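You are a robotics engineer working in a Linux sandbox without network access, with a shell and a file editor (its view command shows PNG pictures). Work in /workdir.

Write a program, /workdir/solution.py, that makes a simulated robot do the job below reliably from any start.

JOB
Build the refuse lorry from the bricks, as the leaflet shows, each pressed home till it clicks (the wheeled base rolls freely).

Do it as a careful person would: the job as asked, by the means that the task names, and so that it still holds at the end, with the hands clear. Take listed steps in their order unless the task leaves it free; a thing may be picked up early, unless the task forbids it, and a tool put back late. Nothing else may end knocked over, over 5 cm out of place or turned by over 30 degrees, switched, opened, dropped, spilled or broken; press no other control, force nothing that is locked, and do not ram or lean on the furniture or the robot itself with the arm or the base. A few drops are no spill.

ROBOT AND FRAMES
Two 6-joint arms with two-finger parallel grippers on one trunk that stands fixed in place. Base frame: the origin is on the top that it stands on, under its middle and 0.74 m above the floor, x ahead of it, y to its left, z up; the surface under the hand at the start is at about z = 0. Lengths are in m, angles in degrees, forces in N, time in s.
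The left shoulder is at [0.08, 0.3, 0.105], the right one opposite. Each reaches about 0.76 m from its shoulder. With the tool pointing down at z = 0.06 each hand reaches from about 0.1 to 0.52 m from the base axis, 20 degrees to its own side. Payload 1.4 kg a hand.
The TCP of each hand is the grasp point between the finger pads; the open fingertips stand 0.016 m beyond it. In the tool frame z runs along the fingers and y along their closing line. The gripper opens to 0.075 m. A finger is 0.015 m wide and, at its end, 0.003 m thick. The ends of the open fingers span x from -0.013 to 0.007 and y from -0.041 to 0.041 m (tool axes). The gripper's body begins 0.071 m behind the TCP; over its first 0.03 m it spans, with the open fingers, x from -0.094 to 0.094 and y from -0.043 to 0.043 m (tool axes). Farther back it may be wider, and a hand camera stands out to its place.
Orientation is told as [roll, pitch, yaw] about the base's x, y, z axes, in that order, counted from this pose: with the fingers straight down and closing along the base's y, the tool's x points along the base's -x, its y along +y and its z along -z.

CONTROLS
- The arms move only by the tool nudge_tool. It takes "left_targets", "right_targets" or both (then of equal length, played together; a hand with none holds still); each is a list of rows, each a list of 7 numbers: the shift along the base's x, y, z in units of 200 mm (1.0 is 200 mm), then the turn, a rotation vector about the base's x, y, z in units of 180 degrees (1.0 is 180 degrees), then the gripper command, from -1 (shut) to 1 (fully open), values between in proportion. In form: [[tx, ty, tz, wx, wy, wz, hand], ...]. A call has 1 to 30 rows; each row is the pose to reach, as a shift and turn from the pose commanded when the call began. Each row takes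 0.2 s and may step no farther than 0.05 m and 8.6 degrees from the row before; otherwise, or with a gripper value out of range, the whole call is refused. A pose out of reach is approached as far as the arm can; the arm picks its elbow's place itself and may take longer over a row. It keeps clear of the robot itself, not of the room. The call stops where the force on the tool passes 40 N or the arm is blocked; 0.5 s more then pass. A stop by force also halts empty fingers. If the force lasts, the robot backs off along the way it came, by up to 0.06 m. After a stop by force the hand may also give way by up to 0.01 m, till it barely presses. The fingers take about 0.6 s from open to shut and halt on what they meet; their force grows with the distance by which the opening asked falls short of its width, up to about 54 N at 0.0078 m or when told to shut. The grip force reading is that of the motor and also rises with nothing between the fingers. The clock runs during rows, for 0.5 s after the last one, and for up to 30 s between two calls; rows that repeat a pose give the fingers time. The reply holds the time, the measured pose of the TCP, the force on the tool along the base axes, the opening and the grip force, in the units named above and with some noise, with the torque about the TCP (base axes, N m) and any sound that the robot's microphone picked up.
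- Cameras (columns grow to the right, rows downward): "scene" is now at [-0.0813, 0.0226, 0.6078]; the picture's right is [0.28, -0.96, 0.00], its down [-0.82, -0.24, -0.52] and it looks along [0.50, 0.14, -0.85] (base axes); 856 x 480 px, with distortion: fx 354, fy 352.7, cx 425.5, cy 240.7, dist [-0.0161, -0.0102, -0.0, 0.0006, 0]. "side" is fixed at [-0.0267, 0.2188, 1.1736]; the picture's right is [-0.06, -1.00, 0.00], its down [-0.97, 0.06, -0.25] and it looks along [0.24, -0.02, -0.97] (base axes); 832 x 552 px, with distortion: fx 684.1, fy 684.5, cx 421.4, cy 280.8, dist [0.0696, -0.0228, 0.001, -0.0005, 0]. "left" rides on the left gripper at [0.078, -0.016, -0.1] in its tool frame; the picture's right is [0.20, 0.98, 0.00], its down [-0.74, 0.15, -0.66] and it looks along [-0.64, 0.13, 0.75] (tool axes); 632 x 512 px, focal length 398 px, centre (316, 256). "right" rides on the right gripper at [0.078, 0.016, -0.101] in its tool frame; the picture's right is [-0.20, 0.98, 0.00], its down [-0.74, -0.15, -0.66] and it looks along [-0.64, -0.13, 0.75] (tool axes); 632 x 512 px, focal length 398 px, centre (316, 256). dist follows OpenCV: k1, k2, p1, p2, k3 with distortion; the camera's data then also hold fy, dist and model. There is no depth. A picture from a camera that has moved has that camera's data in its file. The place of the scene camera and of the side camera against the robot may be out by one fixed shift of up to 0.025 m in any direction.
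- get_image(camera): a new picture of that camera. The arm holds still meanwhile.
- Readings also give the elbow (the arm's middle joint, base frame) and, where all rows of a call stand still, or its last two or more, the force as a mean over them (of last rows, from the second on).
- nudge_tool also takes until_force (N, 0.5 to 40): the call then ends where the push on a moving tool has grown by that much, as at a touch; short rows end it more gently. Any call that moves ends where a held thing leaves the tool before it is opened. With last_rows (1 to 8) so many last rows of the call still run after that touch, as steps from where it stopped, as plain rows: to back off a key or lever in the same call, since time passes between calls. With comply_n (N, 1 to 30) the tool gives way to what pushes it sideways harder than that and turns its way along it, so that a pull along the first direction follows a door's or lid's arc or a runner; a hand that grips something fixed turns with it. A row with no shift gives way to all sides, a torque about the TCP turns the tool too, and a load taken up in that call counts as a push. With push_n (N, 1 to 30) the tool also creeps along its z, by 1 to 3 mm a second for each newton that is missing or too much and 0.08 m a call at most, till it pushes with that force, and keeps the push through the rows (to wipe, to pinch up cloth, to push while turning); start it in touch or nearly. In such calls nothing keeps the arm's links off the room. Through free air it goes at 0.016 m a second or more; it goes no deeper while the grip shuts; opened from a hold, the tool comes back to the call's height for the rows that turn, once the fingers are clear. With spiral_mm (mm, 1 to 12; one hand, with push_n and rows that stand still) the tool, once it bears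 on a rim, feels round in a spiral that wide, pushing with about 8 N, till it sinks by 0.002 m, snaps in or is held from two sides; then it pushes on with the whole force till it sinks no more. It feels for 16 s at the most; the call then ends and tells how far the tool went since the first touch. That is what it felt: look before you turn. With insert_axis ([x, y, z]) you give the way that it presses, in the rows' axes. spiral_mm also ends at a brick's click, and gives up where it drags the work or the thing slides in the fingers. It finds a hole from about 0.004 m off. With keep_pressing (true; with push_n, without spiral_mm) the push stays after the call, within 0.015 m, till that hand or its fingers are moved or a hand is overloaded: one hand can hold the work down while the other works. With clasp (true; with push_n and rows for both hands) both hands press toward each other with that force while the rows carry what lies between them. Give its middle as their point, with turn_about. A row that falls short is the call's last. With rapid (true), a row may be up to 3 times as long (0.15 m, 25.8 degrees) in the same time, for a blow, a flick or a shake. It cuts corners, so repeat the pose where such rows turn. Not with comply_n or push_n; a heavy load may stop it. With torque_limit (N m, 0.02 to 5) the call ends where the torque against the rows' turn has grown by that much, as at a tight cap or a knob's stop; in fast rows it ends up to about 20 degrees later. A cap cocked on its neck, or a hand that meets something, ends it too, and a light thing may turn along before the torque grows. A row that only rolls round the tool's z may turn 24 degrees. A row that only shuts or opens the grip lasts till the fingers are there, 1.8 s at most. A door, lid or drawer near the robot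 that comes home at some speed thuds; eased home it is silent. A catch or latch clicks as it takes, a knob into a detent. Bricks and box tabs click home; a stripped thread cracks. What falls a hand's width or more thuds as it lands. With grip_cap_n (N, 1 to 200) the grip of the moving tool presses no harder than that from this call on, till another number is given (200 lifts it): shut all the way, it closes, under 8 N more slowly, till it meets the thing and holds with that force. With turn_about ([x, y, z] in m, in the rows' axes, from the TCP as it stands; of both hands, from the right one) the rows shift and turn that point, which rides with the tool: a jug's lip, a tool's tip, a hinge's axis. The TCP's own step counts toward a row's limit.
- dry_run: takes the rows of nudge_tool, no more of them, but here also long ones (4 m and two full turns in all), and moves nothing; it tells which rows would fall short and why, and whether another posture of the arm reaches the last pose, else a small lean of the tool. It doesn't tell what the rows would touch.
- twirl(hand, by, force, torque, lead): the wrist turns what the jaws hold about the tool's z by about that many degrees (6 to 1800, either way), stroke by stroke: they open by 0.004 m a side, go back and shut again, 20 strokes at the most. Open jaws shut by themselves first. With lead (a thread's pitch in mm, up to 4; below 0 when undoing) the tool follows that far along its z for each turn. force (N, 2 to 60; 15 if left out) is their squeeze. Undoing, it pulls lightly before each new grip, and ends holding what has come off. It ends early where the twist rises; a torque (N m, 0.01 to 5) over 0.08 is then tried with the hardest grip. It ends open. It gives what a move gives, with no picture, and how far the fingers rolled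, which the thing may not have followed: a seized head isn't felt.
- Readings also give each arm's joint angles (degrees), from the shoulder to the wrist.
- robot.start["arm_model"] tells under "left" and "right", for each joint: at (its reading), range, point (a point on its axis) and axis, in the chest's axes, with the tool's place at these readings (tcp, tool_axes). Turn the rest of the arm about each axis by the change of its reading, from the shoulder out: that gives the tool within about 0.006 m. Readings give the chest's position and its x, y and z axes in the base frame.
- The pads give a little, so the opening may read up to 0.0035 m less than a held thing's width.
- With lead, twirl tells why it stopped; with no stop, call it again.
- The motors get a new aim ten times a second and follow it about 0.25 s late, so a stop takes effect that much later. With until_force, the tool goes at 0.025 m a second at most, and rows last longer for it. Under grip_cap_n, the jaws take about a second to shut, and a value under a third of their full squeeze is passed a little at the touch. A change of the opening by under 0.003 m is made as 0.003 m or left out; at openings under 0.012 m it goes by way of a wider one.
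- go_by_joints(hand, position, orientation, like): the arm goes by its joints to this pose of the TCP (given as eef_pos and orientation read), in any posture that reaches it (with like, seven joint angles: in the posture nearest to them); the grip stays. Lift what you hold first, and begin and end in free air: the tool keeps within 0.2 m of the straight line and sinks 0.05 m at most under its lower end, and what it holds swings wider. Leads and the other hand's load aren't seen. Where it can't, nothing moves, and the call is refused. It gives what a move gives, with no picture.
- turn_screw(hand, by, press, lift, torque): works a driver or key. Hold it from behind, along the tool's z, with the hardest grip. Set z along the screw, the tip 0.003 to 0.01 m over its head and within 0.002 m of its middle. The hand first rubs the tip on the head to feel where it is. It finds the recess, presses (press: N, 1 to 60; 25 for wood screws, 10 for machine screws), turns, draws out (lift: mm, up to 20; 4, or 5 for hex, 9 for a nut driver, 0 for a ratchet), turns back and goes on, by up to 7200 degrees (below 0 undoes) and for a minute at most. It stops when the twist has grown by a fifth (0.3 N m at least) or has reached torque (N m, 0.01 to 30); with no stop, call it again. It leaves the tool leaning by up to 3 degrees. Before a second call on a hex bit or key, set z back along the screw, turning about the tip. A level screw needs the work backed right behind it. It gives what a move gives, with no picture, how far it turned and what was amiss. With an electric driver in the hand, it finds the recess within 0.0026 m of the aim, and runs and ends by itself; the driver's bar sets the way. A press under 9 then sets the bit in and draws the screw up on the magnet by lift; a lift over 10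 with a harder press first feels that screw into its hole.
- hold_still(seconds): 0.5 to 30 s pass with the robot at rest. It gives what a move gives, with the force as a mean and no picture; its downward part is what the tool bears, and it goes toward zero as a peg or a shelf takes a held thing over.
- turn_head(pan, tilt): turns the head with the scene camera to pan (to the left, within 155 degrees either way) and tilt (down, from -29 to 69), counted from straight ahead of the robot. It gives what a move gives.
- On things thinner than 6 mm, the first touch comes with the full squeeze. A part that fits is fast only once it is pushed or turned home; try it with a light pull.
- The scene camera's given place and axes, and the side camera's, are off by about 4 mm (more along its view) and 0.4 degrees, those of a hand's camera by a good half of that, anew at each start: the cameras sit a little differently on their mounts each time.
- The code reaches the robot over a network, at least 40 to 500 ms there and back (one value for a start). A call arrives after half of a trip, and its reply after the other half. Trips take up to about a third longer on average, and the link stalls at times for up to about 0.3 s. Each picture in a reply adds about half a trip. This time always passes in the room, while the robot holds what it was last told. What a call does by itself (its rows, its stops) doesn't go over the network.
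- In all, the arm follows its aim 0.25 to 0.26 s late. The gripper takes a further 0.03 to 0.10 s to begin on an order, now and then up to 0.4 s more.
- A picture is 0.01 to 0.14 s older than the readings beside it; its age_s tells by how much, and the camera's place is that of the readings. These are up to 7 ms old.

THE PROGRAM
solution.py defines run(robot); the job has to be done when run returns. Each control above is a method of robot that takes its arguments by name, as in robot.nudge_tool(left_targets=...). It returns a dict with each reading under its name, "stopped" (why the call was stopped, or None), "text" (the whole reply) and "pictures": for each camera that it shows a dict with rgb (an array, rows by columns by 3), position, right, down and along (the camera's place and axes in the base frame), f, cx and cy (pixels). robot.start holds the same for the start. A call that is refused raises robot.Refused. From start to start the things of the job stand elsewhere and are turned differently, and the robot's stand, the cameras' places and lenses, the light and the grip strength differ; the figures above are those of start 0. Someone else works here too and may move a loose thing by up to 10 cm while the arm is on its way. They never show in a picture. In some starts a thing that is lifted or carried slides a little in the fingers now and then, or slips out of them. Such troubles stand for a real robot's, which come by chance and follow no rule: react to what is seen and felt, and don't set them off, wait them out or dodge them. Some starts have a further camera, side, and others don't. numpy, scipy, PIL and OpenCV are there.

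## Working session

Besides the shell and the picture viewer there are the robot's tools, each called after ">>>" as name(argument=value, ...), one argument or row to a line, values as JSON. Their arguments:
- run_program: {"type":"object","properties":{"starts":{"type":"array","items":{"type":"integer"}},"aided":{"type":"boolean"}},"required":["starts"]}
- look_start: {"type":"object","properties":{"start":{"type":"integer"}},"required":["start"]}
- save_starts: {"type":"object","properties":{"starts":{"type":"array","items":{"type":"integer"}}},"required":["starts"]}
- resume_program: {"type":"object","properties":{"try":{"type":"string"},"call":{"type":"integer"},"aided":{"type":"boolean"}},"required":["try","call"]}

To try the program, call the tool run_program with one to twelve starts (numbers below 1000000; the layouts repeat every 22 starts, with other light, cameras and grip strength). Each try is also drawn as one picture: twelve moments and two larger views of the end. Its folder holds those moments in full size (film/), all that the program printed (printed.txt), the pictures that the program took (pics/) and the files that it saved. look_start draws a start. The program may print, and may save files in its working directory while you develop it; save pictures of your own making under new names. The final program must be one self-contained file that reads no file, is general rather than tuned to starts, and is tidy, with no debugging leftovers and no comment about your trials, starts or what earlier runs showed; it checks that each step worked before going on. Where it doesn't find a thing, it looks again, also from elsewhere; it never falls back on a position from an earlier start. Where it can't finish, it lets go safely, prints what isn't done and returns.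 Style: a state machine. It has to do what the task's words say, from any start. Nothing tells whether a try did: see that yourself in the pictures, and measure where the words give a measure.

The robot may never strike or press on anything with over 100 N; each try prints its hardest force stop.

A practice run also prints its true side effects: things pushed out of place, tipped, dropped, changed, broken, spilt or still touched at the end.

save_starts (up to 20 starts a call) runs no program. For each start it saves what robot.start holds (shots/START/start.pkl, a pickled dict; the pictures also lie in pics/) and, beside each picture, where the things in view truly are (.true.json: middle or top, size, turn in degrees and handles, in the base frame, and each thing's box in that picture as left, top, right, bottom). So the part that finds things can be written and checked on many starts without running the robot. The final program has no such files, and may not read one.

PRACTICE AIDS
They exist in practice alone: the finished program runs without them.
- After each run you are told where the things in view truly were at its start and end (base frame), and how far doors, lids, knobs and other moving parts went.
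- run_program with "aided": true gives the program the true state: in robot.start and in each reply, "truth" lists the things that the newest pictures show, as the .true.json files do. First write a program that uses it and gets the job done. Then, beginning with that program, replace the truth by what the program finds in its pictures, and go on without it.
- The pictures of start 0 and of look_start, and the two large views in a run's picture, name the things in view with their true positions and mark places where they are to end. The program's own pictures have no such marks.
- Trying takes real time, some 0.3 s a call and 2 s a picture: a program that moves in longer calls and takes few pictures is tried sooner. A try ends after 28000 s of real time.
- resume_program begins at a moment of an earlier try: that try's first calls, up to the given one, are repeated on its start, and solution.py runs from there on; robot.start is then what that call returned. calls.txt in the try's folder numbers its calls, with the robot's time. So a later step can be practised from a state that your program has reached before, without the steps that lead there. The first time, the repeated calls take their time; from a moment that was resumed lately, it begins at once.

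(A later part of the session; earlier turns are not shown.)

```bash
cd /workdir; cat dev/brief.sh dev/debug.py dev/pics.py; ls runs/034_start23; head -c 6000 runs/034_start23/notes.txt
```

```text
#!/bin/bash
# condensed notes: dev/brief.sh run [from call] [to call]
awk -v a=${2:-0} -v b=${3:-99999} '{n=substr($1,2)+0} n>=a&&n<=b' $1/notes.txt | grep -v "^\[[0-9]*\] > \(decide\|descend\|inspect\|grip\|bring\|lower\|align\|press\|release\|put_down\)" | grep -v "poised\|trimmed\|flick\|Not done" | awk '/align/{n++; last=$0; next} {if(n){print "   (" n " aligns)", last; n=0}; print}' | cut -c1-150
import pickle,time
np.set_printoptions(precision=2,suppress=True,linewidth=200,legacy='1.25')
def show(T): return np.r_[T[:3,3]/MM,rotvec(T[:3,:3])/DEG].round(1)
_log=open('notes.txt','w');_calls=[0,60]
_print=print;_said=Counter()
def note(*a): a and _print(f"[{_calls[0]}]",*[tuple(map(float,x)) if isinstance(x,(tuple,list)) and x and isinstance(x[0],float) else x for x in a],file=_log,flush=True)
def print(*a):
    note('##',*a)
    a=[str(x)[:70] for x in a]
    if str(a[0]).startswith('Step'): _calls[1]=_calls[0]
    elif not str(a[0]).startswith('Not done'):
        _said[a[0][:30]]+=1
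        if _said[a[0][:30]]<3: _print(f'[{_calls[0]}]',*a)
def _wrap(name):
    f=getattr(Job,name)
    def g(self):
        e=self.errand
        note('>',name,round(time.process_time()),*((e.arm.side,e.thing.kind.name,flat_terms(e.thing.spot())*[1,1,1/DEG],'tilt',round(np.arccos(-e.grasp.tool[2,2])/DEG),'w',e.grasp.width,'to',None if e.spot is None else flat_terms(e.spot)*[1,1,1/DEG]) if name=='reach' else ()))
        r=f(self)
        if name=='study_base': pickle.dump(dict(heads=[(v.rgb,v.camera,v.focal,v.centre) for v in self.world.room.views],things=[(t.kind.name,t.place()) for t in self.world.things]),open('map.pkl','wb'))
        return r
    g.__name__=name;setattr(Job,name,g)
for _n in 'view_room search study_base decide prepare_site reach drag descend grip put_down bring lower align press start_over release inspect recover finish'.split():
    if hasattr(Job,_n): _wrap(_n)
class _Cap(BaseException): pass
class _Counted:
    def __init__(s,r): s._r=r
    def __getattr__(s,n):
        f=getattr(s._r,n)
        if n in('start','Refused'): return f
        def g(**k):
            _calls[0]+=1
            if _calls[0]-_calls[1]>220: raise _Cap
            r=f(**k)
            if 'heard' in r.get('text',''): note('  ',n,[l for l in r['text'].split('\n') if 'heard' in l])
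            if r.get('stopped') or (n!='dry_run' and 'out of reach' in r['text']): note('!!',n,[l for l in r['text'].split('\n') if not l.startswith(('left_','right_','chest','head','truth'))])
            return r
        return g
def run(robot):
    pickle.dump({k:(v if k!='pictures' else {c:{a:b for a,b in p.items() if a!='rgb'} for c,p in v.items()}) for k,v in robot.start.items()},open('start.pkl','wb'))
    j=Job(_Counted(robot))
    try: j.run()
    except _Cap: _print('CAP')
    _print('placed',20-len(j.to_do),'cpu',round(time.process_time()))
import sys,os;sys.path.insert(0,os.path.dirname(__file__));from draw import *
def pics(run):
    """call number -> picture path"""
    calls=[l.split() for l in open(run+'/calls.txt') if l[0].isdigit()]
    nums=[int(c[0]) for c in calls if c[3]=='get_image']
    fs=sorted(glob.glob(run+'/pics/*.png'),key=lambda f:int(os.path.basename(f).split('_')[0]))
    fs=[f for f in fs if not os.path.basename(f).startswith('000_')]
    return dict(zip(nums[::-1],fs[::-1]))
def readings(run,f):
    side=f.split('_')[-1][:-4];S=pickle.load(open(f"shots/{int(run.split('start')[1])%22}/start.pkl",'rb'))
    foot=np.r_[S['arm_model'][side]['point'][0][:2],S['chest position'][2]]
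    roll,pitch,yaw=np.array(S[side+'_orientation'])*DEG
    mount=inv(pose(rz(yaw)@ry(pitch)@rx(roll)@DOWN,S[side+'_eef_pos']))@camera_pose(S['pictures'][side])
    return inverse(camera_pose(load(f))@inv(mount),foot)
if __name__=='__main__':
    # pics.py run first last [step] [cols] [scale]: contact sheet of the pictures of these calls
    run=sys.argv[1];P=pics(run);a=[float(x) for x in sys.argv[2:]]+[None]*3;ims=[]
    for n in [n for n in sorted(P) if a[0]<=n<=a[1]][::int(a[2] or 1)]:
        im=cv2.imread(P[n])[:,:,::-1].copy();s=a[4] or 1;im=cv2.resize((255*(im/255.)**0.8).astype(np.uint8),None,fx=s,fy=s,interpolation=cv2.INTER_AREA)
        cv2.putText(im,str(n),(5,20),0,0.7,(255,0,0),2);ims.append(im)
    sheet(ims,int(a[3] or 3),'dev/t.png')
calls.txt
film
film.png
map.pkl
notes.txt
pics
printed.txt
solution.py
start.pkl
[0] > view_room 0
[8] > search 2
[70] > study_base 15
[80] > decide 17
[80] > prepare_site 17
[80] > reach 18 left wheeled base [  0.31   0.21 -79.24] tilt 0 w 0.064 to [   0.35    0.21 -108.  ]
[82] > descend 18
[84] poised [ 0.5 -1.8  0.4  0.3  0.1 -0.2]
[85] trimmed [ 0.2  0.9 -0.1 -0.2  0.3  0.1]
[86] down [ 1.3 -0.1 -0.1  0.1  0.5  0.1] [0.3 0.3 0.5]
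[86] > grip 18
[89] held 0.0626 0.85 [ 1.7  0.5  0.6 -0.1 -0.5 -0.1]
[89] > put_down 19
[92] put [-0.9 -1.5 -0.6  0.5 -0.   0.4] [0.3 0.  5.6]
[95] > decide 19
[95] > prepare_site 19
[95] > decide 19
[95] > reach 19 left green 2x4 brick [ 0.19  0.64 -4.06] tilt 0 w 0.064 to None
[98] > descend 19
[100] poised [-1.2 -1.2 -0.6 -0.1  0.   0.2]
[100] trimmed [-1.2 -1.2 -0.6 -0.1  0.   0.2]
[101] down [-0.4 -0.6 -1.9 -0.1 -0.2  0.2] [0.2 0.6 0.9]
[101] > grip 19
[103] !! nudge_tool ['t: 231.8', "left joints allow a turn about the tool's z of: [130.0, -100.0]", 'stopped in row 5 (left hand): the held thing left the tool; the commanded pose is now the measured one']
[103] ## grip: the left arm fell short: stopped in row 5 (left hand): the held thing left the tool; the commanded pose is now the measured one
[103] > recover 19
[104] ## The green 2x4 brick has fallen.
[106] > decide 19
[106] > reach 20 left green 2x4 brick [ 0.19  0.65 -6.33] tilt 0 w 0.064 to None
[108] > descend 20
[110] poised [-0.1  1.3 -0.8 -0.1 -0.1 -0.2]
[110] trimmed [-0.1  1.3 -0.8 -0.1 -0.1 -0.2]
[111] down [ 0.9  0.7 -1.4 -0.  -0.1 -0.2] [1.  0.3 1.5]
[111] > grip 20
[114] held 0.0624 0.84 [-0.6 -1.3 -1.  -0.3  0.2  0.1]
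[114] > bring 20
[116]   over [ 0.49  0.18 -0.44  0.11  0.18  0.11] (0.9, 0.82, 0.91)
[118]   over [-0.4   0.14 -0.4   0.05 -0.01  0.04] (0.91, 0.82, 0.91)
[118] > lower 20
[120] > align 20
[121]   align [-1.33 -0.64  0.04] h 5.0 [ 0.1 -0.5] (0.87, 0.82, 0.91) (0.0, -0.0)
[123]     flick [-0.3 -0.2  0. ] [-0.27 -0.36  0.04] [0.94 1.   1.  ]
[123]   align [-0.18  0.49  0.04] h 4.8 [ 0.4 -0.9] (0.88, 0.83, 0.91) (0.01, -0.0)
[125]     flick [-0.    0.16  0.  ] [ 0.05  0.26 -0.01] [0.94 1.04 1.  ]
[125]   align [-0.17 -0.35  0.09] h 4.8 [ 0.3 -0.8] (0.87, 0.82, 0.91) (0.0, -0.0)
[127]     flick [-0.   -0.11  0.  ] [-0.07 -0.12  0.05] [0.94 0.99 1.  ]
[127]   align [-0.15  0.11  0.04] h 4.8 [ 0.4 -0.8] (0.87, 0.82, 0.91) (0.0, -0.0)
[127] > press 21
[129]   touch [ 0.   0.1  3.6 -0.7 -0.8 -0.2] [-1.6 -0.7  1.6] (0.0, -0.0) [ 0.03 -0.81 -0.1  -0.04  0.01 -0.02]
[130]   lean 20 False [-0.7 -0.4 20.1] [ 0.09  0.33  0.02 -0.25  0.1   0.01]
[131]   lean 28 False [-1.   0.2 26.2] [ 0.11  0.65  0.46 -0.83  0.41 -0.01]
[132]   lean 35 False [-0.8  0.3 30.5] [ 0.03  1.25  0.74 -0.81  0.55  0.07]
[134]   hard [ 0.   0.1 -0.  -1.1 -0.4 -0.2] False (0.89, 0.8, 0.8)
[137]   came along
[138] > release 21
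[140] > inspect 21
[142]   inspect 0.9 (0.92, 0.31, 0.31) 327 True
[142] ## Step 2: the green 2x4 brick is home.
[142] > decide 22
[142] > reach 22 left green 2x4 brick [ 0.47  0.39 80.5 ] tilt 8 w 0.032 to [ 0.34  0.45 28.18]
[144] > descend 22
[146] poised [-0.1  0.1 -1.9 -0.2  0.3  0.1]
[146] trimmed [-0.1  0.1 -1.9 -0.2  0.3  0.1]
[147] down [ 0.  -0.5 -0.8  0.1  0.2 -0. ] [-0.1 -1.1  1.1]
[147] > grip 22
[150] held 0.0305 0.84 [ 1.1  0.7 -1.2  0.4 -0.4  0.1]
[150] > put_down 22
[153] put [ 1.6 -0.4  0.1 -0.1  0.3  0.1] [0.5 0.3 4.3]
[156] > decide 22
[156] > reach 22 left green 2x4 brick [ 0.34  0.45 28.26] tilt 0 w 0.064 to None
[158] > descend 22
[160] poised [-1.1  1.6  1.6 -0.6 -0.3  0.2]
[161] trimmed [-0.2 -0.3  1.2  0.1 -0.3 -0. ]
[162] down [ 0.9  0.6  0.7 -0.  -0.2  0.1] [ 0.9  0.1 -0.3]
[162] > grip 23
[165] held 0.0624 0.84 [-0.6 -0.5  0.9 -0.1  0.   0.2]
[165] > bring 23
[167]   over [ 0.19 -0.09 -0.14 -0.17  0.24 -0.02] (0.88, 0.89, 0.91)
[167] > lower 23
[169] > align 23
[170]   align [ 2.53  0.97 -0.06] h 4.2 [1.5 0.3] (0.87, 0.88, 0.77) (-0.01, 0.0)
[172]     flick [ 0.58  0.31 -0.  ] [ 0.43  0.33 -0.06] [1.05 1.02 1.  ]
[172]   align [ 0.49 -0.3  -0.05] h 4.5 [1.  0.7] (0.88, 0.88, 0.76) (-0.01, 0.0)
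[174]     flick [ 0.11 -0.1  -0.  ] [ 0.24 -0.15 -0.  ] [0.93 0.93 1.  ]
[174]   align [-0.49  0.26 -0.06] h 4.6 [0.8 0.6] (0.87, 0.88, 0.76) (-0.01, 0.0)
[176]     flick [-0.11  0.08 -0.  ] [-0.34  0.17 -0.01] [0.79 0.93 1.  ]
[176]   align [ 1.28 -0.28 -0.04] h 4.4 [1.2 0.7] (0.87, 0.88, 0.76) (-0.01, 0.0)
[178]     flick [ 0.29 -0.09 -0.  ] [ 0.29 -0.29 -0.  ] [0.93 0.78 1.  ]
[178]   align [-0.19  0.65 -0.06] h 4.6 [0.9 0.4] (0.88, 0.88, 0.76) (-0.01, 0.0)
[180]     flick [-0.    0.21 -0.  ] [-0.02  0.34 -0.  ] [0.79 0.81 1.  ]
[180]   align [-0.17 -0.34 -0.05] h 4.6 [0.9 0.7] (0.88, 0.88, 0.76) (-0.01, 0.0)
[182]     flick [-0.   -0.11 -0.  ] [-0.01 -0.05  0.01] [0.79 0.84 1.  ]
[182]   align [-0.15 -0.19 -0.05] h 4.6 [0.9 0.7] (0.87, 0.88, 0.76) (-0.0, 0.0)
[182] > press 24
[184]   touch [-0.1  0.2  3.5 -0.1  0.7  0.1] [-1.5  0.8  2.8] (-0.01, 0.0) [ 0.03 -0.89  0.03 -0.02 -0.01 -0.02]
[185]   lean 20 False [-1.   0.7 20.7] [ 0.09  0.44 -0.01 -0.22 -0.19 -0.09]
[186]   lean 28 False [-0.8  1.  26.2] [-0.    0.88  0.1  -0.46 -0.68  0.  ]
[187]   lean 35 False [-1.5  1.6 31.1] [ 0.    1.58  0.36 -0.42 -0.64 -0.  ]
[189]   hard [-0.   0.2  0.2 -0.6 -0.   0.1] False (0.86, 0.85, 0.64)
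[194] > align 24
[195]   align [-0.24  1.76 -0.02] h 0.2 [-0.  -0.2] (0.47, 0.85, 0.78) (0.01, 0.0)
[199] ## align: the lorry is not where it was (0.44, 0.85, 0.77)
[199] > recover 25
[202] > put_down 25
[205]    nudge_tool ['heard: click']
[205] put [  3.   -2.7 -30.    0.2  -0.7  -0.2] [ 2.   0.1 22.8]
[208] > decide 27
[208] > search 27
[333] search: the left arm has no free way
[348] search: the left arm has no free way
```

```bash
cd /workdir; python3 dev/pics.py runs/034_start23 184 202 1 3 0.8; sed -n '186,206p' runs/034_start23/calls.txt | cut -c1-150; cat dev/src/50_arm.py
```

```text
186 333.3 s nudge_tool
187 334.9 s nudge_tool
188 336.1 s nudge_tool
189 336.1 s get_image
190 337.4 s nudge_tool
191 338.6 s nudge_tool
192 339.8 s nudge_tool
193 340.6 s go_by_joints
194 340.7 s get_image
195 340.9 s get_image
196 342.3 s nudge_tool
197 343.4 s nudge_tool
198 344.2 s go_by_joints
199 344.3 s get_image
200 345.2 s go_by_joints
201 346.4 s nudge_tool
202 346.5 s get_image
203 350.8 s nudge_tool
204 350.9 s get_image
205 354.0 s nudge_tool
206 355.5 s nudge_tool


# ---------------------------------------------------------------- one arm

def joint_path(stops):
    """Joint readings from stop to stop, with a pause at each so that no corner is cut."""
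    path = []
    for start, end in zip(stops, stops[1:]):
        count = int(np.abs((end - start) / [5, 5, 5, 7, 7, 7]).max() / DEG) + 1
        path += [start + (end - start) * (i + 1) / count for i in range(count)] + [end]
    return path


def tucked(swing, twist=0.0):
    return np.array([swing, -15 * DEG, 5 * DEG, -10 * DEG, 0, twist])


PARKED = np.array([0, -10, -45, -10, 0, 0]) * DEG


class Load:
    """A thing in the hand; seat is its pose in the tool frame."""

    SNUG = np.diag(np.square([0.25 * MM] * 3 + [0.35 * DEG] * 3))
    SLIDING = np.diag(np.square([4 * MM, 1.5 * MM, 4 * MM, 0.8 * DEG, 6 * DEG, 0.8 * DEG]))

    def __init__(self, thing, seat):
        self.thing, self.seat, self.score = thing, seat, None
        self.reference = None

    def balls(self):
        corners = self.thing.shape.corners()
        low, high = corners.min(0), corners.max(0)
        grid = [np.linspace(a, b, int((b - a) / 0.02) + 2) for a, b in zip(low, high)]
        points = apply(self.seat, list(itertools.product(*grid)))
        return np.c_[points, np.zeros(len(points))]

    def sits_well(self):
        """Whether a part is held squarely enough, and near enough to its middle, to be built in."""
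        kind, tool = self.thing.kind, inv(self.seat)
        tips = apply(tool, TIP * UP)
        aside = -tips[:2] @ tool[:2, 0]
        low, high = (5 * MM, 15 * MM) if kind.height > PLATE else (-2.5 * MM, 4 * MM)
        near, far = (-2 * MM, 4.5 * MM) if kind.width < 20 * MM else (-8 * MM, 7 * MM)
        return tool[2, 2] < -np.cos(5 * DEG) and low < tips[2] < high and near < aside < far

    def sight(self, view, mount, screens=()):
        """Fits the thing in a picture: where it sat before or, failing that, wherever it may have slid."""
        shape, fit = self.thing.shape, Fit(inv(mount) @ self.seat)
        if self.reference is not None:
            fit = view.fit(shape, self.reference, self.reference, self.SNUG, screens, (3, 3, 2, 2))
        if self.reference is None or fit.share > 0.3 and fit.score < self.score - 0.1:
            to_thing = adjoint(inv(self.seat))
            starts = [inv(mount) @ pose(ry(turn * DEG), (0, 0, sink * MM)) @ self.seat
                      for turn in (0, -6, 6, -14, 14) for sink in (-3, 0, 4, 9)]
            starts = sorted((view.slide(shape, start, 30, screens) for start in starts), key=lambda s: -s[0])
            rival = max((view.fit(shape, start, inv(mount) @ self.seat, to_thing @ self.SLIDING @ to_thing.T, screens)
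                         for _, start in starts[:4]), key=lambda found: found.score)
            if rival.score > fit.score + 0.05:
                fit, self.reference, self.score = rival, rival.seen, rival.score
        self.seat = mount @ fit.seen
        return fit


class Arm:
    """Moves one arm in terms of its joint readings, making up for the joints' friction."""

    def __init__(self, robot, side, world):
        self.robot, self.side, self.world = robot, side, world
        self.foot = np.r_[robot.start["arm_model"][side]["point"][0][:2], robot.start["chest position"][2]]
        self.other, self.load = None, None
        self.slack, self.grip = np.zeros(6), 1.0
        self.break_away = np.tile([1, 1, 1, 0.9, 1.15, 1.0], (2, 1)) * DEG
        self.pulse, self.skew, self.at_rest, self.clicked = None, np.zeros(6), False, False
        self.take(robot.start)
        self.aim = self.q.copy()
        mount = inv(forward(self.q, self.foot)) @ camera_pose(robot.start["pictures"][side])
        self.calibration = Calibration(world.estimate, self.foot, mount, self.q)

    def take(self, reply):
        roll, pitch, yaw = np.array(reply[self.side + "_orientation"]) * DEG
        self.q = inverse(pose(rz(yaw) @ ry(pitch) @ rx(roll) @ DOWN, reply[self.side + "_eef_pos"]), self.foot)
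        self.gap = reply[self.side + "_finger_gap"]
        self.force = np.array(reply[self.side + "_contact_force"])
        self.clicked |= any(line.startswith("heard") and "click" in line for line in reply.get("text", "").splitlines())
        self.at_rest = False
        return reply

    def tool(self):
        return self.calibration.tool(self.q, self.slack)

    def solve(self, T, margin=0.0):
        """The readings at which the TCP truly has the pose T, or None where it cannot."""
        q = self.calibration.readings_for(T)
        if q is None or (q < LOWEST + margin).any() or (q > HIGHEST - margin).any():
            return None
        return q

    def eased(self, T):
        """The pose T, leaning outward as far as the wrist's range demands."""
        q = self.calibration.readings_for(T)
        if q is None:
            return T
        lean = rz(q[0])[:, 1] * -max(q[3] - HIGHEST[3] + 1 * DEG, 0)
        return pose(exp6(np.r_[0, 0, 0, lean])[:3, :3] @ T[:3, :3], T[:3, 3])

    def look(self, background=None):
        """A picture, with the load fitted in it; background is a thing that may hide a part of the load."""
        view = View(self.robot.get_image(camera=self.side)["pictures"][self.side])
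        view.calibration, view.slack = self.calibration, self.slack
        view.q = inverse(view.camera @ inv(self.calibration.stated_mount), self.foot)
        # The camera's stated place tells the joints more finely than the readings do, but a little askew.
        if self.at_rest:
            self.skew = view.q - self.q
        self.q = view.q - self.skew
        self.learn_friction()
        if not self.calibration.fingers_seen and self.gap > OPENING - 0.5 * MM:
            self.calibration.learn_seat(view)
        mount = self.calibration.mount()
        view.camera = self.calibration.tool(view.q, self.slack) @ mount
        view.screens = [solid.moved(inv(mount)) for solid in finger_solids(self.gap)]
        view.last_row = int(0.8 * view.height)
        if self.load is not None:
            solids = [] if background is None else background.shape.solids
            view.load = self.load.sight(view, mount, [s.moved(inv(view.camera) @ background.place()) for s in solids])
            view.screens += [solid.moved(view.load.seen) for solid in self.load.thing.shape.solids]
            if self.load.thing.shape.studs:
                studs = np.array(self.load.thing.shape.studs) - UP * STUD / 2
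                view.screens.append(box_round(studs, np.array([STUD_OUTER, STUD_OUTER, STUD / 2])).moved(view.load.seen))
        return view

    # Keeping clear of things.

    def bulk(self):
        """Two boxes round the arm as it stands parked, which it does whenever the other one moves."""
        points, axes, T = chain(PARKED, self.foot)
        links = link_balls(points, axes)[:, :3]
        column = np.r_[links[:3], [self.foot * [1, 1, 0]]]
        reach = np.r_[links[2:], apply(T, hand_balls(self.gap, self.side)[:, :3])]
        return [box_round(group, 0.045) for group in (column, reach)]

    def obstacles(self, margin, without=()):
        room, wary = self.world.room, self.world.wary
        things = [(thing.bulk(), margin + (4 * MM + wary / 2) * (thing.kind is BASE))
                  for thing in self.world.things if thing not in without]
        return Obstacles((room.fixtures, margin + room.doubt + wary), (room.plates, margin),
                         (room.mast + self.other.bulk(), 20 * MM + wary), *things)

    def balls(self, gap=None, load=None):
        """The hand, with its load, as balls in the tool frame."""
        balls, load = hand_balls(self.gap if gap is None else gap, self.side), load or self.load
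        return balls if load is None else np.r_[balls, load.balls()]

    def lowest(self, T, balls):
        return (apply(T, balls[:, :3])[:, 2] - balls[:, 3]).min()

    def clearances(self, q, balls, obstacles, floor=None):
        """The room that the arm has at q from each obstacle, from a floor and from its own upper arm."""
        floor = self.world.floor() if floor is None else floor
        points, axes, T = self.calibration.chain(q)
        hand = np.c_[apply(T, balls[:, :3]), balls[:, 3]]
        return np.r_[obstacles.clearances(np.r_[hand, link_balls(points, axes)]), (hand[:, 2] - hand[:, 3]).min() - floor,
                     self.elbow_room(points, hand) - 48 * MM - self.world.wary]

    def clearance(self, q, balls, obstacles, floor=None):
        return self.clearances(q, balls, obstacles, floor).min()

    def elbow_room(self, points, hand):
        ways = ((points[0] * [1, 1, 0], points[0]), (points[1], points[2]))
        return min((segment_distance(hand[:, :3], a, b) - hand[:, 3]).min() for a, b in ways)

    def permits(self, path):
        """Asks the robot, where the hand comes near its body, whether it would follow a path."""
        body, balls = Obstacles((self.world.room.mast + self.other.bulk(), 0)), hand_balls(OPENING, self.side)
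        for q in path:
            points, _, T = chain(q, self.foot)
            hand = np.c_[apply(T, balls[:, :3]), balls[:, 3]]
            if min(self.elbow_room(points, hand) - 40 * MM, body.clearances(hand).min()) < 50 * MM:
                chosen = [path[i] for i in np.unique(np.linspace(0, len(path) - 1, 30).round().astype(int))]
                reply = self.robot.dry_run(**{self.side + "_targets": self.rows(chosen)})
                return "every row is in reach" in reply["text"]
        return True

    @staticmethod
    def detours(start, goal):
        """Stops by way of which the arm may get from start to goal, the plainest first."""
        yield []
        for back in (10, 20):
            lift = np.array([0, -back * DEG, 0, 0, 0, 0])
            yield from ([start + lift], [goal + lift], [start + lift, goal + lift])
        for first, second in itertools.product((start[5], goal[5]), repeat=2):
            yield [tucked(start[0], first), tucked(goal[0], second)]

    def ways(self, goal):
        """Free paths to the readings goal. Close to its two ends a path may be as cramped as they are."""
        balls, obstacles, chance = self.balls(), self.obstacles(15 * MM), np.random.default_rng(self.world.looks)
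        ends = [(end, self.clearances(end, balls, obstacles)) for end in (self.q, goal)]

        def clear(path):
            for q in path:
                needs = [room - 2 * MM + 0.04 * max(np.abs(q - end).max() - 0.1, 0) for end, room in ends]
                if (self.clearances(q, balls, obstacles) < np.minimum(np.minimum(*needs), 0)).any():
                    return False
            return True

        def way_out(end):
            stops = np.clip(end + chance.normal(0, 20 * DEG, (150, 6)), LOWEST, HIGHEST)
            return next(([stop] for stop in stops if self.clearance(stop, balls, obstacles) > 10 * MM
                         and clear(joint_path([end, stop]))), [])

        for attempt in range(12):
            first, last = [self.q] + (way_out(self.q) if attempt else []), (way_out(goal) if attempt else []) + [goal]
            paths = (joint_path(first + stops + last) for stops in self.detours(first[-1], last[0]))
            yield from itertools.islice(filter(clear, paths), 2)

    def travel(self, goal, onward=()):
        """Goes to the readings goal through free air; onward is the way that is to follow from there."""
        for path in itertools.islice(self.ways(goal), 3 if onward else 8):
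            if self.permits(path + list(onward)):
                return self.follow(path)
        raise Trouble(f"the {self.side} arm has no free way")

    def hover_for(self, T, rise, balls, obstacles):
        """A pose, higher by rise, from which the hand can come straight to the pose T; or None."""
        for back in (UP, UP - T[:3, 2], -T[:3, 2])[:1 if T[2, 2] < -0.999 else 3]:
            stops = [shift(*back / back[2] * rise * share) @ T for share in (0, 0.2, 0.45, 1)]
            readings = (self.solve(stop, 2 * DEG) for stop in stops)
            if all(q is not None and self.clearance(q, balls, obstacles, -1 * MM) > 0 for q in readings):
                return stops[-1]
        return None

    def park(self):
        if np.abs(self.q - PARKED).max() > 3 * DEG:
            self.travel(PARKED)

    def vantage(self, point, twist, pitch, roll=0, distance=0.075):
        """Free readings from which the camera has a point before the fingertips; or None."""
        R = rz(bearing(point - self.foot)) @ ry(pitch * DEG) @ rx(roll * DEG) @ rz(twist * DEG) @ DOWN
        q = self.solve(pose(R, point - R @ [0, 0, distance]))
        free = q is not None and self.clearance(q, self.balls(), self.obstacles(15 * MM)) > 0
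        return q if free else None

    def rise(self, height):
        """Lifts the hand straight up or, where that is out of reach, by the shoulder alone."""
        if height < 0:
            return
        try:
            path = self.line(self.tool(), self.eased(shift(z=height) @ self.tool()), 0.01)
        except Trouble:
            lever = np.linalg.norm((self.tool()[:3, 3] - self.foot)[:2])
            path = joint_path([self.q, self.q - [0, height / max(lever, 0.25), 0, 0, 0, 0]])
        self.follow(path)

    def set_down(self):
        """Lowers a load on to whatever is under it, lets go and rises."""
        if self.load is not None:
            balls = self.load.balls()[:, :3]
            sinking = (shift(z=-depth) @ self.tool() for depth in np.arange(0, 0.4, 3 * MM))
            below = self.obstacles(0.0)
            end = next(T for T in sinking if min(below.distance(apply(T, balls)).min(), apply(T, balls)[:, 2].min()) < 0)
            self.glide(end, 0.006)
            self.load = None
            self.set_gap(self.gap + 16 * MM)
            self.rise(60 * MM)

    # Moving.

    def rows(self, aims):
        origin, poses = forward(self.aim, self.foot), [forward(aim, self.foot) for aim in aims]
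        return [np.r_[(T[:3, 3] - origin[:3, 3]) / 0.2, rotvec(T[:3, :3] @ origin[:3, :3].T) / np.pi, self.grip].tolist()
                for T in poses]

    def send(self, aims):
        """Plays joint aims, one a row, splitting rows and calls where they would be too long."""
        steps, last, self.pulse = [], self.aim, None
        for aim in aims:
            step = log6(inv(forward(last, self.foot)) @ forward(aim, self.foot))
            count = int(max(np.linalg.norm(step[:3]) / 0.042, np.linalg.norm(step[3:]) / (7.5 * DEG))) + 1
            steps += [last + (aim - last) * (i + 1) / count for i in range(count)]
            last = aim
        while steps:
            turns = np.array([np.linalg.norm(row[3:6]) for row in self.rows(steps[:30])])
            count = len(turns) if turns.max() < 0.9 else int(np.argmax(turns >= 0.9))
            reply = self.take(self.robot.nudge_tool(**{self.side + "_targets": self.rows(steps[:count])}))
            self.aim, steps = steps[count - 1], steps[count:]
            if reply["stopped"] or "out of reach" in reply["text"]:
                self.aim = self.q.copy()
                raise Trouble(f"the {self.side} arm fell short: {reply['stopped']}")

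    def follow(self, path, press=0.0):
        """Runs through joint readings, pressing down with a force; each aim leads by the lag of the moving joints."""
        aims, last, lead = [], self.q, np.zeros(6)
        for q in path:
            moving = np.abs(q - last) > 0.12 * DEG
            lead = np.where(moving, np.sign(q - last), lead)
            last = np.where(moving, q, last)
            aim = self.leaning(q, press) + lead * FRICTION_LAG
            aim[0] += lead[0] * 0.18 * DEG
            aims.append(np.clip(aim, LOWEST - 1.5 * DEG, HIGHEST + 0.5 * DEG))
        self.slack = np.where(lead != 0, lead, self.slack)
        self.send(aims)

    def glide(self, end, pace=0.01):
        self.follow(self.line(self.tool(), end, pace))

    def settle(self):
        """Aims at where the arm is, which stops its creeping and rids the aim of its gathered error."""
        T = forward(self.q, self.foot)
        angles = Rotation.from_matrix(T[:3, :3] @ DOWN).as_euler("xyz", degrees=True)
        try:
            aim = self.q
            self.take(self.robot.go_by_joints(hand=self.side, position=T[:3, 3].tolist(), orientation=angles.tolist()))
            self.aim = aim
        except self.robot.Refused:
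            self.send([self.q] * 3)
        self.at_rest = True

    def lift_a_little(self, height):
        """Lifts the hand by the shoulder alone, aiming higher and higher till it has come up."""
        start, turn = self.q, height / np.linalg.norm((self.tool()[:3, 3] - self.foot)[:2])
        for extra in np.arange(0, 3, 0.5) * DEG:
            self.follow([start - [0, turn + extra, 0, 0, 0, 0]] * 3)
            if start[1] - self.q[1] > 0.7 * turn:
                break
        self.settle()

    def flick(self, change):
        """Turns the wrist's three joints by small angles; the smallest need a pulse that breaks their friction."""
        start, change = self.q, np.r_[0, 0, 0, change]
        way = np.sign(change)
        self.slack = np.where(way != 0, way, self.slack)
        if np.abs(change).max() > 0.7 * DEG:
            return self.send([start] + [start + change + way * FRICTION_LAG * 1.1] * 4 + [start + change])
        kick = way * self.break_away[(way > 0).astype(int), np.arange(6)]
        self.send([start, start + kick + change / 0.45, start + change / 2])
        self.pulse = start, change

    def learn_friction(self):
        """Sets the next pulses by how far the last one has turned the joints."""
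        if self.pulse is not None:
            (start, change), self.pulse = self.pulse, None
            way = np.sign(change)
            moved, which = way * (self.q - start), ((way > 0).astype(int), np.arange(6))
            short = np.where(moved < 0.25 * np.abs(change), 0.2 * DEG,
                             np.clip(np.abs(change) - moved, -0.15 * DEG, 0.15 * DEG))
            self.break_away[which] = np.clip(self.break_away[which] + short * np.abs(way), 0.5 * DEG, 2.2 * DEG)
            note("    flick", change[3:] / DEG, (self.q - start)[3:] / DEG, self.break_away[which][3:] / DEG)

    def readings(self, T):
        q = self.solve(T)
        if q is None:
            raise Trouble("a pose is out of reach")
        return q

    def line(self, start, end, pace):
        """Joint readings along the straight way between two true poses."""
        step = log6(inv(start) @ end)
        count = int(max(np.linalg.norm(step[:3]) / pace, np.linalg.norm(step[3:]) / (6 * DEG))) + 1
        return [self.readings(between(start, end, (i + 1) / count)) for i in range(count)]

    def leaning(self, q, force, point=None):
        """The aim at which the arm, held at the readings q, presses down with a force at a point or its fingertips."""
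        point = apply(self.calibration.tool(q), TIP * UP) if point is None else point
        return q - self.calibration.jacobian(q, point)[2] * force / STIFFNESS

    def ask_gap(self, gap):
        self.grip = float(np.clip(2 * gap / OPENING - 1, -1, 1))

    def set_gap(self, gap):
        self.ask_gap(gap)
        self.send([self.q] * 5)

    def correction(self, have, want, q=None):
        """The turns of the shoulder and the wrist that bring a pose that rides on the hand to another."""
        miss = np.r_[want[:3, 3] - have[:3, 3], rotvec(want[:3, :3] @ have[:3, :3].T)[2]]
        J = self.calibration.jacobian(self.q if q is None else q, have[:3, 3])
        return np.linalg.solve(J[np.ix_([0, 1, 2, 5], [1, 3, 4, 5])], miss)
```

View /workdir/dev/t.png

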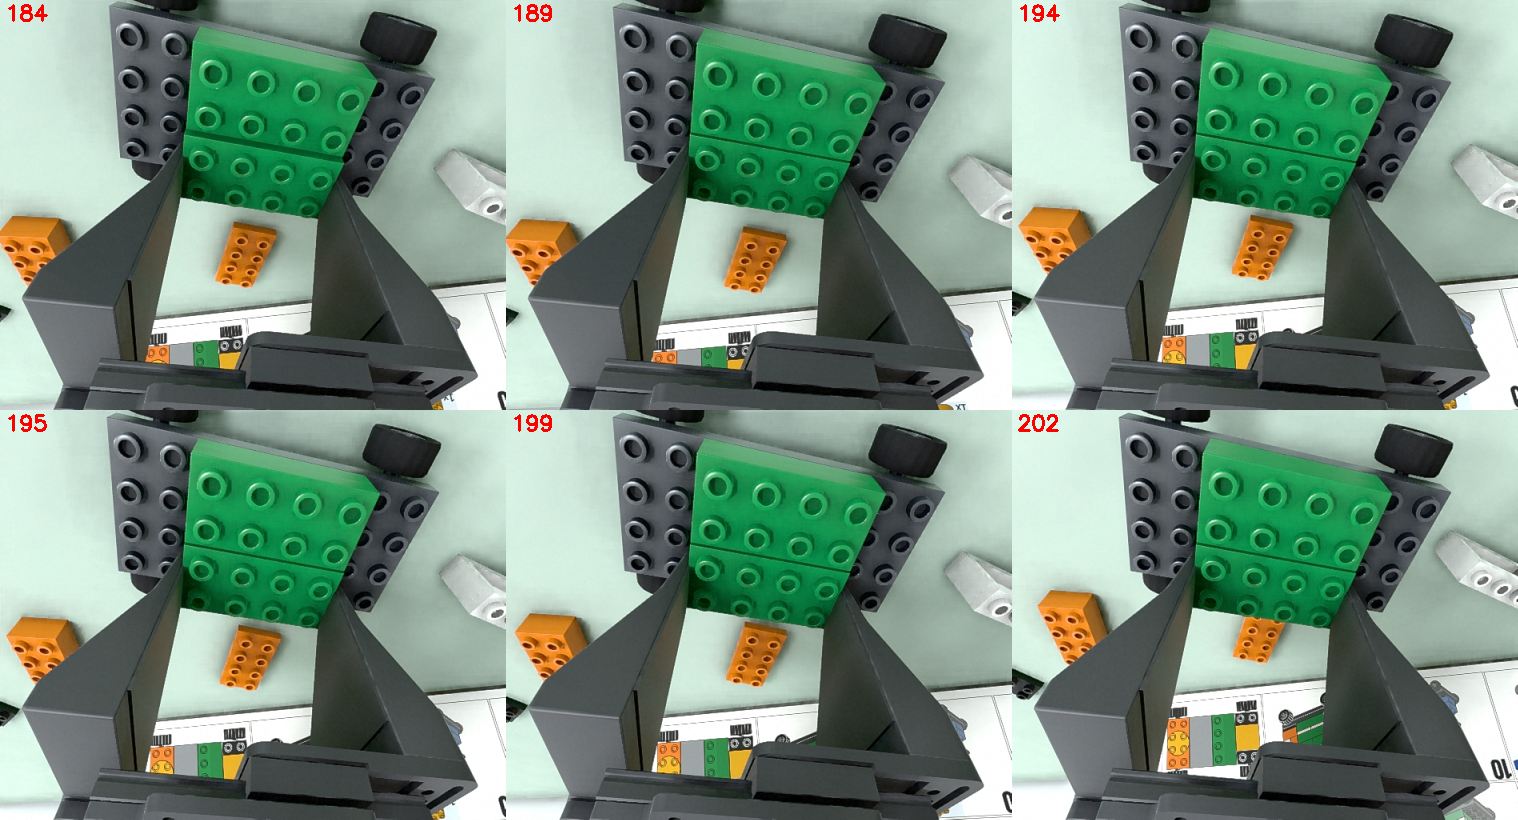

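```bash
cd /workdir; for r in runs/034_start*; do echo "$r presses $(grep -c '> press' $r/notes.txt) clicks $(grep -c 'heard: click' $r/notes.txt) along $(grep -c 'came along' $r/notes.txt) homes $(grep -c 'is home' $r/notes.txt) other: $(grep heard $r/notes.txt | grep -v 'heard: click' | cut -c1-80 | tr '\n' ';')"; done; grep -E "touch|lean|hard|heard|came|inspect |##" runs/034_start12/notes.txt | grep -v "> " | cut -c1-130 | head -150
```

```text
runs/034_start12 presses 23 clicks 8 along 13 homes 20 other: 
runs/034_start14 presses 17 clicks 8 along 11 homes 16 other: [546]    nudge_tool ['heard: pop'];
runs/034_start17 presses 2 clicks 1 along 1 homes 1 other: 
runs/034_start23 presses 2 clicks 1 along 1 homes 1 other: 
runs/034_start25 presses 9 clicks 3 along 7 homes 8 other: [597]    nudge_tool ['heard: pop'];
runs/034_start33 presses 21 clicks 5 along 15 homes 20 other: [634]    nudge_tool ['heard: pop'];[683]    nudge_tool ['heard: thud'];[683] !! nudge_tool ['t: 1011.0', "left joints allow a turn about the tool's z o;[719]    nudge_tool ['heard: thud'];[719] !! nudge_tool ['t: 1066.7', "left joints allow a turn about the tool's z o;
runs/034_start35 presses 20 clicks 7 along 13 homes 20 other: [379]    nudge_tool ['heard: pop'];[522]    nudge_tool ['heard: pop'];[595]    nudge_tool ['heard: pop, click, pop'];[662]    nudge_tool ['heard: pop'];
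runs/034_start38 presses 0 clicks 0 along 0 homes 0 other: 
runs/034_start40 presses 2 clicks 1 along 1 homes 1 other: 
runs/034_start41 presses 2 clicks 1 along 1 homes 1 other: 
runs/034_start42 presses 4 clicks 0 along 3 homes 3 other: 
runs/034_start43 presses 32 clicks 11 along 10 homes 19 other: [852]    nudge_tool ['heard: pop'];[950]    nudge_tool ['heard: pop, click, click'];
[152]   touch [-0.   0.3  3.3 -0.4  0.5  0. ] [-1.2 -1.3  2.4] (0.01, 0.0) [ 0.07 -0.88  0.14 -0.12  0.02  0.02]
[153]   lean 20 False [-0.4 -0.5 18.4] [ 0.03  0.31  0.21 -0.5   0.1  -0.03]
[154]   lean 28 False [-2.   0.2 25.7] [-0.06  0.85  0.34 -0.88  0.04 -0.04]
[155]   lean 35 False [-0.8  0.  30.5] [ 0.13  1.4   0.68 -0.96 -0.03 -0.12]
[157]   hard [ 0.   0.3  0.3 -0.9  0.3  0.1] False (0.79, 0.76, 0.8)
[161]   came along
[166]   inspect 0.81 (0.85, 0.41, 0.33) 342 True
[166] ## Step 2: the green 2x4 brick is home.
[187]   touch [ 0.1  0.3  3.1 -0.3 -0.3  0.1] [-0.7 -0.8  2.5] (-0.02, 0.01) [ 0.04 -0.82  0.13 -0.12  0.02  0.02]
[188]   lean 20 False [-0.6 -0.6 18. ] [-0.05  0.26  0.19 -0.51  0.21 -0.05]
[189]   lean 28 False [-1.  -0.9 25.8] [-0.07  0.8   0.39 -0.91  0.35 -0.13]
[190]   lean 35 False [-1.4 -1.  29.3] [-0.04  1.4   0.7  -1.    0.4  -0.16]
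[192]   hard [ 0.2  0.3  0.1 -0.7 -0.1 -0.1] False (0.75, 0.79, 0.61)
[196]   came along
[201]   inspect 0.77 (0.77, 0.27, 0.25) 266 True
[201] ## Step 2: the green 2x4 brick is home.
[211] ## bring: the right arm fell short: stopped in row 13 (right hand): the held thing left the tool; the commanded pose is now 
[212] ## The black plate has fallen.
[236]   touch [-0.6 -0.2  2.5 -0.3 -0.3 -0.2] [-1.6 -2.3  2.9] (-0.05, 0.02) [-0.01 -0.62  0.07 -0.18 -0.04  0.03]
[237]   lean 20 False [-0.3 -0.9 19. ] [ 0.14  0.49  0.07 -0.23  0.63 -0.08]
[238]   lean 28 False [-1.6 -1.8 23.9] [ 0.24  1.15  0.37 -0.4   0.81 -0.19]
[239]   lean 35 False [-0.3 -1.  29.6] [ 0.23  1.49  0.55 -0.57  1.35 -0.11]
[241]   hard [-0.6 -0.2 -0.5 -0.8 -0.  -0.2] False (0.79, 0.44, 0.6)
[244]   came along
[249]   inspect 0.72 (0.77, 0.31, 0.33) 272 True
[249] ## Step 3: the black plate is home.
[286]   touch [ 0.7 -0.5  2.  -0.8  0.3 -0.1] [-2.  -1.1  2.7] (-0.06, 0.04) [-0.07 -0.62  0.14 -0.11  0.15  0.04]
[287]   lean 20 False [-0.5 -0.3 17.9] [-0.02  0.38  0.18 -0.26 -0.27  0.12]
[288]   lean 28 False [-1.7 -1.3 24.3] [ 0.21  0.82  0.37 -0.49 -0.38 -0.03]
[289]   lean 35 False [-0.4 -0.6 29.9] [ 0.16  1.5   0.73 -0.63 -0.4  -0.01]
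[291]   hard [ 0.7 -0.4 -0.7 -1.   0.4 -0.1] False (0.74, 0.44, 0.49)
[294]   came along
[299]   inspect 0.74 (0.71, 0.19, 0.21) 250 True
[299] ## Step 3: the black plate is home.
[347]   touch [ 0.7 -0.4  3.1 -0.6  0.5 -0.1] [-1.5 -0.8  3.3] (-0.02, -0.01) [ 0.02 -0.88  0.17 -0.1   0.08 -0.02]
[348]   lean 20 False [-0.3 -0.2 19. ] [ 0.19  0.48 -0.04 -0.05 -0.33 -0.09]
[349]    nudge_tool ['heard: click']
[349]   lean 28 True [-0.9 -1.2 24.7] [ 0.15  1.23  0.08 -0.2  -0.48 -0.07]
[351]   hard [ 0.3 -0.5 -0.7 -0.9  0.4 -0.1] True (0.77, 0.71, 0.73)
[355]   inspect 0.78 (0.84, 0.23, 0.21) 326 True
[355] ## Step 4: the orange 2x4 brick is home.
[380]   touch [ 0.   0.1  3.7 -0.3  1.7  0.2] [-2.  -0.2  2.7] (0.0, -0.0) [ 0.03 -0.92  0.09 -0.09  0.05  0.01]
[381]   lean 20 False [-1.4 -0.8 18.8] [ 0.03  0.46  0.23 -0.23 -0.21 -0.23]
[382]   lean 28 False [-0.8 -2.1 24.9] [ 0.14  1.16  0.27 -0.25 -0.3  -0.26]
[383]   lean 35 False [-1.4 -0.9 28.4] [ 0.16  1.65  0.67 -0.42 -0.4  -0.19]
[385]   hard [-0.1  0.1  0.5 -0.8  2.  -0. ] False (0.74, 0.8, 0.76)
[388]   came along
[393]   inspect 0.76 (0.81, 0.34, 0.14) 274 True
[393] ## Step 4: the white plate is home.
[398] ## descend: the way to the white plate is no longer free
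[447]   touch [-0.2 -0.1  3.   0.3  0.9  0. ] [-1.7 -1.9  2.2] (-0.03, 0.01) [-0.03 -0.79  0.09 -0.05  0.05  0.06]
[448]   lean 20 False [-0.8 -1.3 19.3] [ 0.17  0.37  0.14 -0.2   0.4   0.  ]
[449]   lean 28 False [ 0.  -0.4 23.6] [ 0.28  1.24  0.53 -0.37  0.37 -0.11]
[450]   lean 35 False [ 0.2 -0.4 29.7] [ 0.38  1.58  0.67 -0.54  0.56 -0.11]
[452]   hard [-0.2 -0.1 -0.2 -0.4  0.6  0.1] False (0.72, 0.82, 0.63)
[455]   came along
[460]   inspect 0.75 (0.82, 0.32, 0.3) 274 True
[460] ## Step 4: the white plate is home.
[495]   touch [0.3 0.3 3.5 0.1 1.  0.1] [-1.4 -0.6  2.4] (0.12, -0.05) [ 0.1  -0.92  0.18 -0.16  0.   -0.  ]
[496]   lean 20 False [-1.4 -1.6 18.2] [-0.05  0.36  0.26 -0.57 -0.22 -0.05]
[497]   lean 28 False [-1.9 -0.5 24.1] [-0.03  0.91  0.37 -0.83 -0.3  -0.06]
[498]   lean 35 False [-1.5 -0.9 28.3] [ 0.12  1.53  0.72 -1.   -0.36 -0.11]
[500]   hard [ 0.1  0.2 -0.1 -0.7  0.5  0. ] False (0.75, 0.7, 0.79)
[503]   came along
[508]   inspect 0.76 (0.82, 0.31, 0.34) 342 True
[508] ## Step 5: the green 2x4 brick is home.
[552]   touch [ 0.   0.2  2.8  0.1 -0.6  0.2] [-1.4  0.5  1.9] (0.0, -0.0) [-0.01 -0.78  0.11 -0.03  0.07 -0.03]
[553]   lean 20 False [-0.1 -0.6 17.9] [ 0.15  0.13  0.34 -0.54  0.11 -0.15]
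[554]    nudge_tool ['heard: click']
[554]   lean 28 True [-1.2 -1.2 25.9] [ 0.15  0.83  0.38 -0.75  0.32 -0.15]
[556]   hard [ 0.   0.2 -0.4 -0.5 -0.3  0.1] True (0.74, 0.78, 0.61)
[560]   inspect 0.78 (0.79, 0.2, 0.21) 266 True
[560] ## Step 5: the green 2x4 brick is home.
[579]   touch [ 0.3 -0.1  2.8 -0.8  0.2  0. ] [-1.4 -1.6  1.6] (0.1, -0.07) [-0.07 -0.75  0.1  -0.06  0.11  0.1 ]
[580]   lean 20 False [-1.6 -0.7 19.3] [ 0.16  0.41  0.1  -0.07 -0.25  0.04]
[581]    nudge_tool ['heard: click']
[581]   lean 28 True [-1.3 -0.9 24.2] [ 0.16  0.93  0.45 -0.24 -0.37 -0.08]
[583]   hard [ 0.4 -0.1 -0.7 -1.4  0.3 -0.1] True (0.72, 0.72, 0.73)
[587]   inspect 0.75 (0.79, 0.36, 0.35) 283 True
[587] ## Step 6: the green sloped brick is home.
[627]   touch [ 0.1 -0.2  3.2 -0.8  1.1 -0.2] [-1.6 -0.4  3.6] (0.01, -0.0) [-0.05 -0.77  0.12  0.11  0.19  0.05]
[628]   lean 20 False [-0.8 -0.1 18.9] [ 0.06  0.4   0.17 -0.29 -0.34 -0.06]
[629]   lean 28 False [-0.6 -0.3 23.6] [ 0.1   0.95  0.34 -0.24 -0.35 -0.  ]
[630]   lean 35 False [-1.8 -1.4 28.7] [ 0.25  1.62  0.49 -0.25 -0.48 -0.06]
[632]   hard [ 0.2 -0.3  0.4 -1.4  1.3 -0.2] False (0.75, 0.72, 0.65)
[636]   came along
[641]   inspect 0.73 (0.73, 0.44, 0.27) 276 True
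[641] ## Step 6: the green 2x4 brick is home.
[695]   touch [ 0.6 -0.4  1.6 -0.6  1.6 -0.1] [-1.4 -0.2  1.5] (-0.23, 0.08) [ 0.04 -0.55  0.16 -0.03  0.05  0.02]
[696]   lean 20 False [-1.3 -0.4 17. ] [ 0.02  0.66  0.18 -0.35 -0.37 -0.03]
[697]   lean 28 False [-1.2 -1.4 24.1] [ 0.18  0.79  0.38 -0.6  -0.41  0.01]
[698]   lean 35 False [-0.6 -0.7 27.4] [ 0.05  1.21  1.   -0.87 -0.47  0.03]
[700]   hard [ 0.4 -0.3 -1.1 -0.6  2.   0. ] False (0.54, 0.0, 0.0)
[704]   came along
[709]   inspect 0.65 (0.66, 0.31, 0.26) 110 True
[709] ## Step 7: the orange 1x4 brick is home.
[746]   touch [ 0.9 -0.3  3.  -0.3  0.9 -0. ] [-1.2 -0.6  2.3] (-0.17, 0.01) [ 0.1  -0.83  0.15 -0.03 -0.    0.  ]
[747]   lean 20 False [-1.7 -1.1 19.1] [ 0.01  0.25  0.23 -0.31 -0.32 -0.  ]
[748]   lean 28 False [-1.6 -1.3 24.2] [-0.07  0.79  0.26 -0.34 -0.38 -0.03]
[749]   lean 35 False [-1.9 -1.3 30.7] [-0.03  1.08  0.71 -0.46 -0.48 -0.07]
[751]   hard [ 1.3 -0.4  2.5 -0.3  1.3 -0.2] False (0.61, 0.76, 0.68)
[769]   touch [ 0.2 -1.   2.8 -0.5  1.7 -0.2] [-2.2 -1.   1.7] (-0.17, 0.02) [ 0.12 -0.87  0.27 -0.13  0.07 -0.03]
[770]   lean 20 False [-1.9 -1.2 18.2] [-0.06  0.37  0.03 -0.14 -0.36  0.07]
[771]   lean 28 False [-3.1 -1.8 24.5] [-0.04  0.72  0.21 -0.36 -0.42  0.05]
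[772]   lean 35 False [-1.9 -1.2 28.5] [ 0.01  1.11  0.56 -0.39 -0.57 -0.  ]
[774]   hard [ 0.1 -0.8  2.6 -0.6  2.  -0.2] False (0.62, 0.76, 0.68)
[782]   touch [ 0.1  0.5  2.6 -0.5  2.2 -0.3] [-2.4 -0.8  2. ] (-0.15, 0.04) [ 0.02 -0.63  0.07  0.21  0.26  0.  ]
[783]   lean 20 False [-1.3  0.1 18.8] [-0.02  0.24  0.22 -0.37 -0.27  0.03]
[784]   lean 28 False [-1.3 -0.4 25.6] [-0.04  0.41  0.5  -0.42 -0.37  0.05]
[785]   lean 35 False [-1.  -0.8 29.8] [ 0.    0.9   0.79 -0.59 -0.48  0.01]
[787]   hard [ 0.1  0.7  2.4 -0.4  2.4 -0.3] False (0.63, 0.74, 0.68)
[799]   touch [ 0.8 -0.4  2.5 -0.6  2.7  0.1] [-2.6 -1.1  3.2] (-0.14, 0.02) [ 0.02 -0.61  0.06  0.16  0.38  0.06]
[800]   lean 20 False [-0.9 -0.1 17.1] [ 0.05  0.7   0.43 -0.67 -0.82 -0.04]
[801]   lean 28 False [-1.5 -0.7 24.8] [ 0.06  0.83  0.54 -0.73 -0.92 -0.04]
[802]   lean 35 False [-0.8 -1.5 28.6] [ 0.09  1.46  0.94 -0.91 -1.03 -0.06]
[804]   hard [ 1.  -0.9 -1.7 -1.1  2.7 -0.1] False (0.63, 0.76, 0.5)
[808]   came along
[809]    nudge_tool ['heard: click']
[813]   inspect 0.66 (0.68, 0.34, 0.23) 163 True
[813] ## Step 7: the orange 1x4 brick is home.
[849]   touch [-0.5 -0.1  2.6 -0.4  1.  -0.4] [-2.2  0.   3.3] (-0.24, 0.18) [-0.07 -0.68  0.14 -0.02  0.15  0.04]
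[850]   lean 20 False [-1.8 -0.8 17.5] [ 0.08  0.69  0.25 -0.56 -0.56 -0.09]
[851]   lean 28 False [-0.5 -0.8 24.8] [ 0.19  0.85  0.3  -0.6  -0.66 -0.1 ]
[852]   lean 35 False [ 0.  -2.  28.7] [ 0.18  1.42  0.73 -0.71 -0.7  -0.1 ]
[854]   hard [-0.5 -0.2 -0.5 -0.9  0.6 -0.2] False (0.56, 0.7, 0.47)
[859]   came along
[864]   inspect 0.67 (0.76, 0.25, 0.23) 176 True
[864] ## Step 7: the window frame is home.
[907]   touch [ 0.7  0.4  3.5 -1.3 -1.5  0.2] [-1.2 -0.8  2.6] (0.01, -0.0) [-0.07 -0.96  0.17 -0.14  0.04  0.02]
[908]   lean 20 False [-0.9 -0.9 19.8] [ 0.07  0.39  0.21 -0.17 -0.28 -0.08]
[909]    nudge_tool ['heard: click']
[909]   lean 28 True [-0.1 -0.8 24.1] [ 0.05  0.92  0.69 -0.19 -0.24 -0.18]
[911]   hard [ 0.3 -0.   0.1 -2.1 -1.1  0.1] True (0.68, 0.89, 0.55)
[915]   inspect 0.67 (0.65, 0.27, 0.32) 138 True
[915] ## Step 8: the grey tile is home.
[940]   touch [ 0.4 -0.2  3.3 -1.   0.3 -0.1] [-0.8 -0.1  2.8] (0.02, -0.0) [ 0.02 -0.8   0.14  0.01  0.06  0.02]
[941]   lean 20 False [-2.1 -0.3 17.8] [ 0.02  0.35  0.28 -0.32 -0.27 -0.03]
[942]   lean 28 False [-1.  -0.8 24.7] [ 0.1   0.87  0.54 -0.47 -0.36 -0.13]
[943]   lean 35 False [-1.  -1.5 29.4] [ 0.11  1.4   1.03 -0.73 -0.41 -0.07]
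[945]   hard [ 0.  -0.2 -0.1 -1.6  0.6 -0.2] False (0.66, 0.69, 0.64)
[949]   came along
[954]   inspect 0.7 (0.81, 0.19, 0.17) 268 True
[954] ## Step 8: the orange plate is home.
[958] ## reach: the blue 2x2 brick is not where it was
[1040]   touch [-1.2  0.4  1.7 -0.2 -2.4  0.2] [ 0.2 -0.4  2. ] (-0.21, 0.08) [ 0.03 -0.56  0.12 -0.19  0.06  0.05]
[1041]   lean 20 False [-0.9 -0.8 17.8] [ 0.03  0.58  0.28 -0.53  0.64 -0.07]
[1042]   lean 28 False [-0.6 -1.1 23.3] [ 0.13  0.97  0.52 -0.72  1.19  0.01]
[1043]   lean 35 False [-2.  -1.8 29.6] [ 0.12  1.27  0.83 -0.85  1.44 -0.1 ]
[1045]   hard [ 0.   0.4 -2.2 -0.7 -1.6 -0.3] False (0.66, 0.45, 0.32)
[1049]   came along
```

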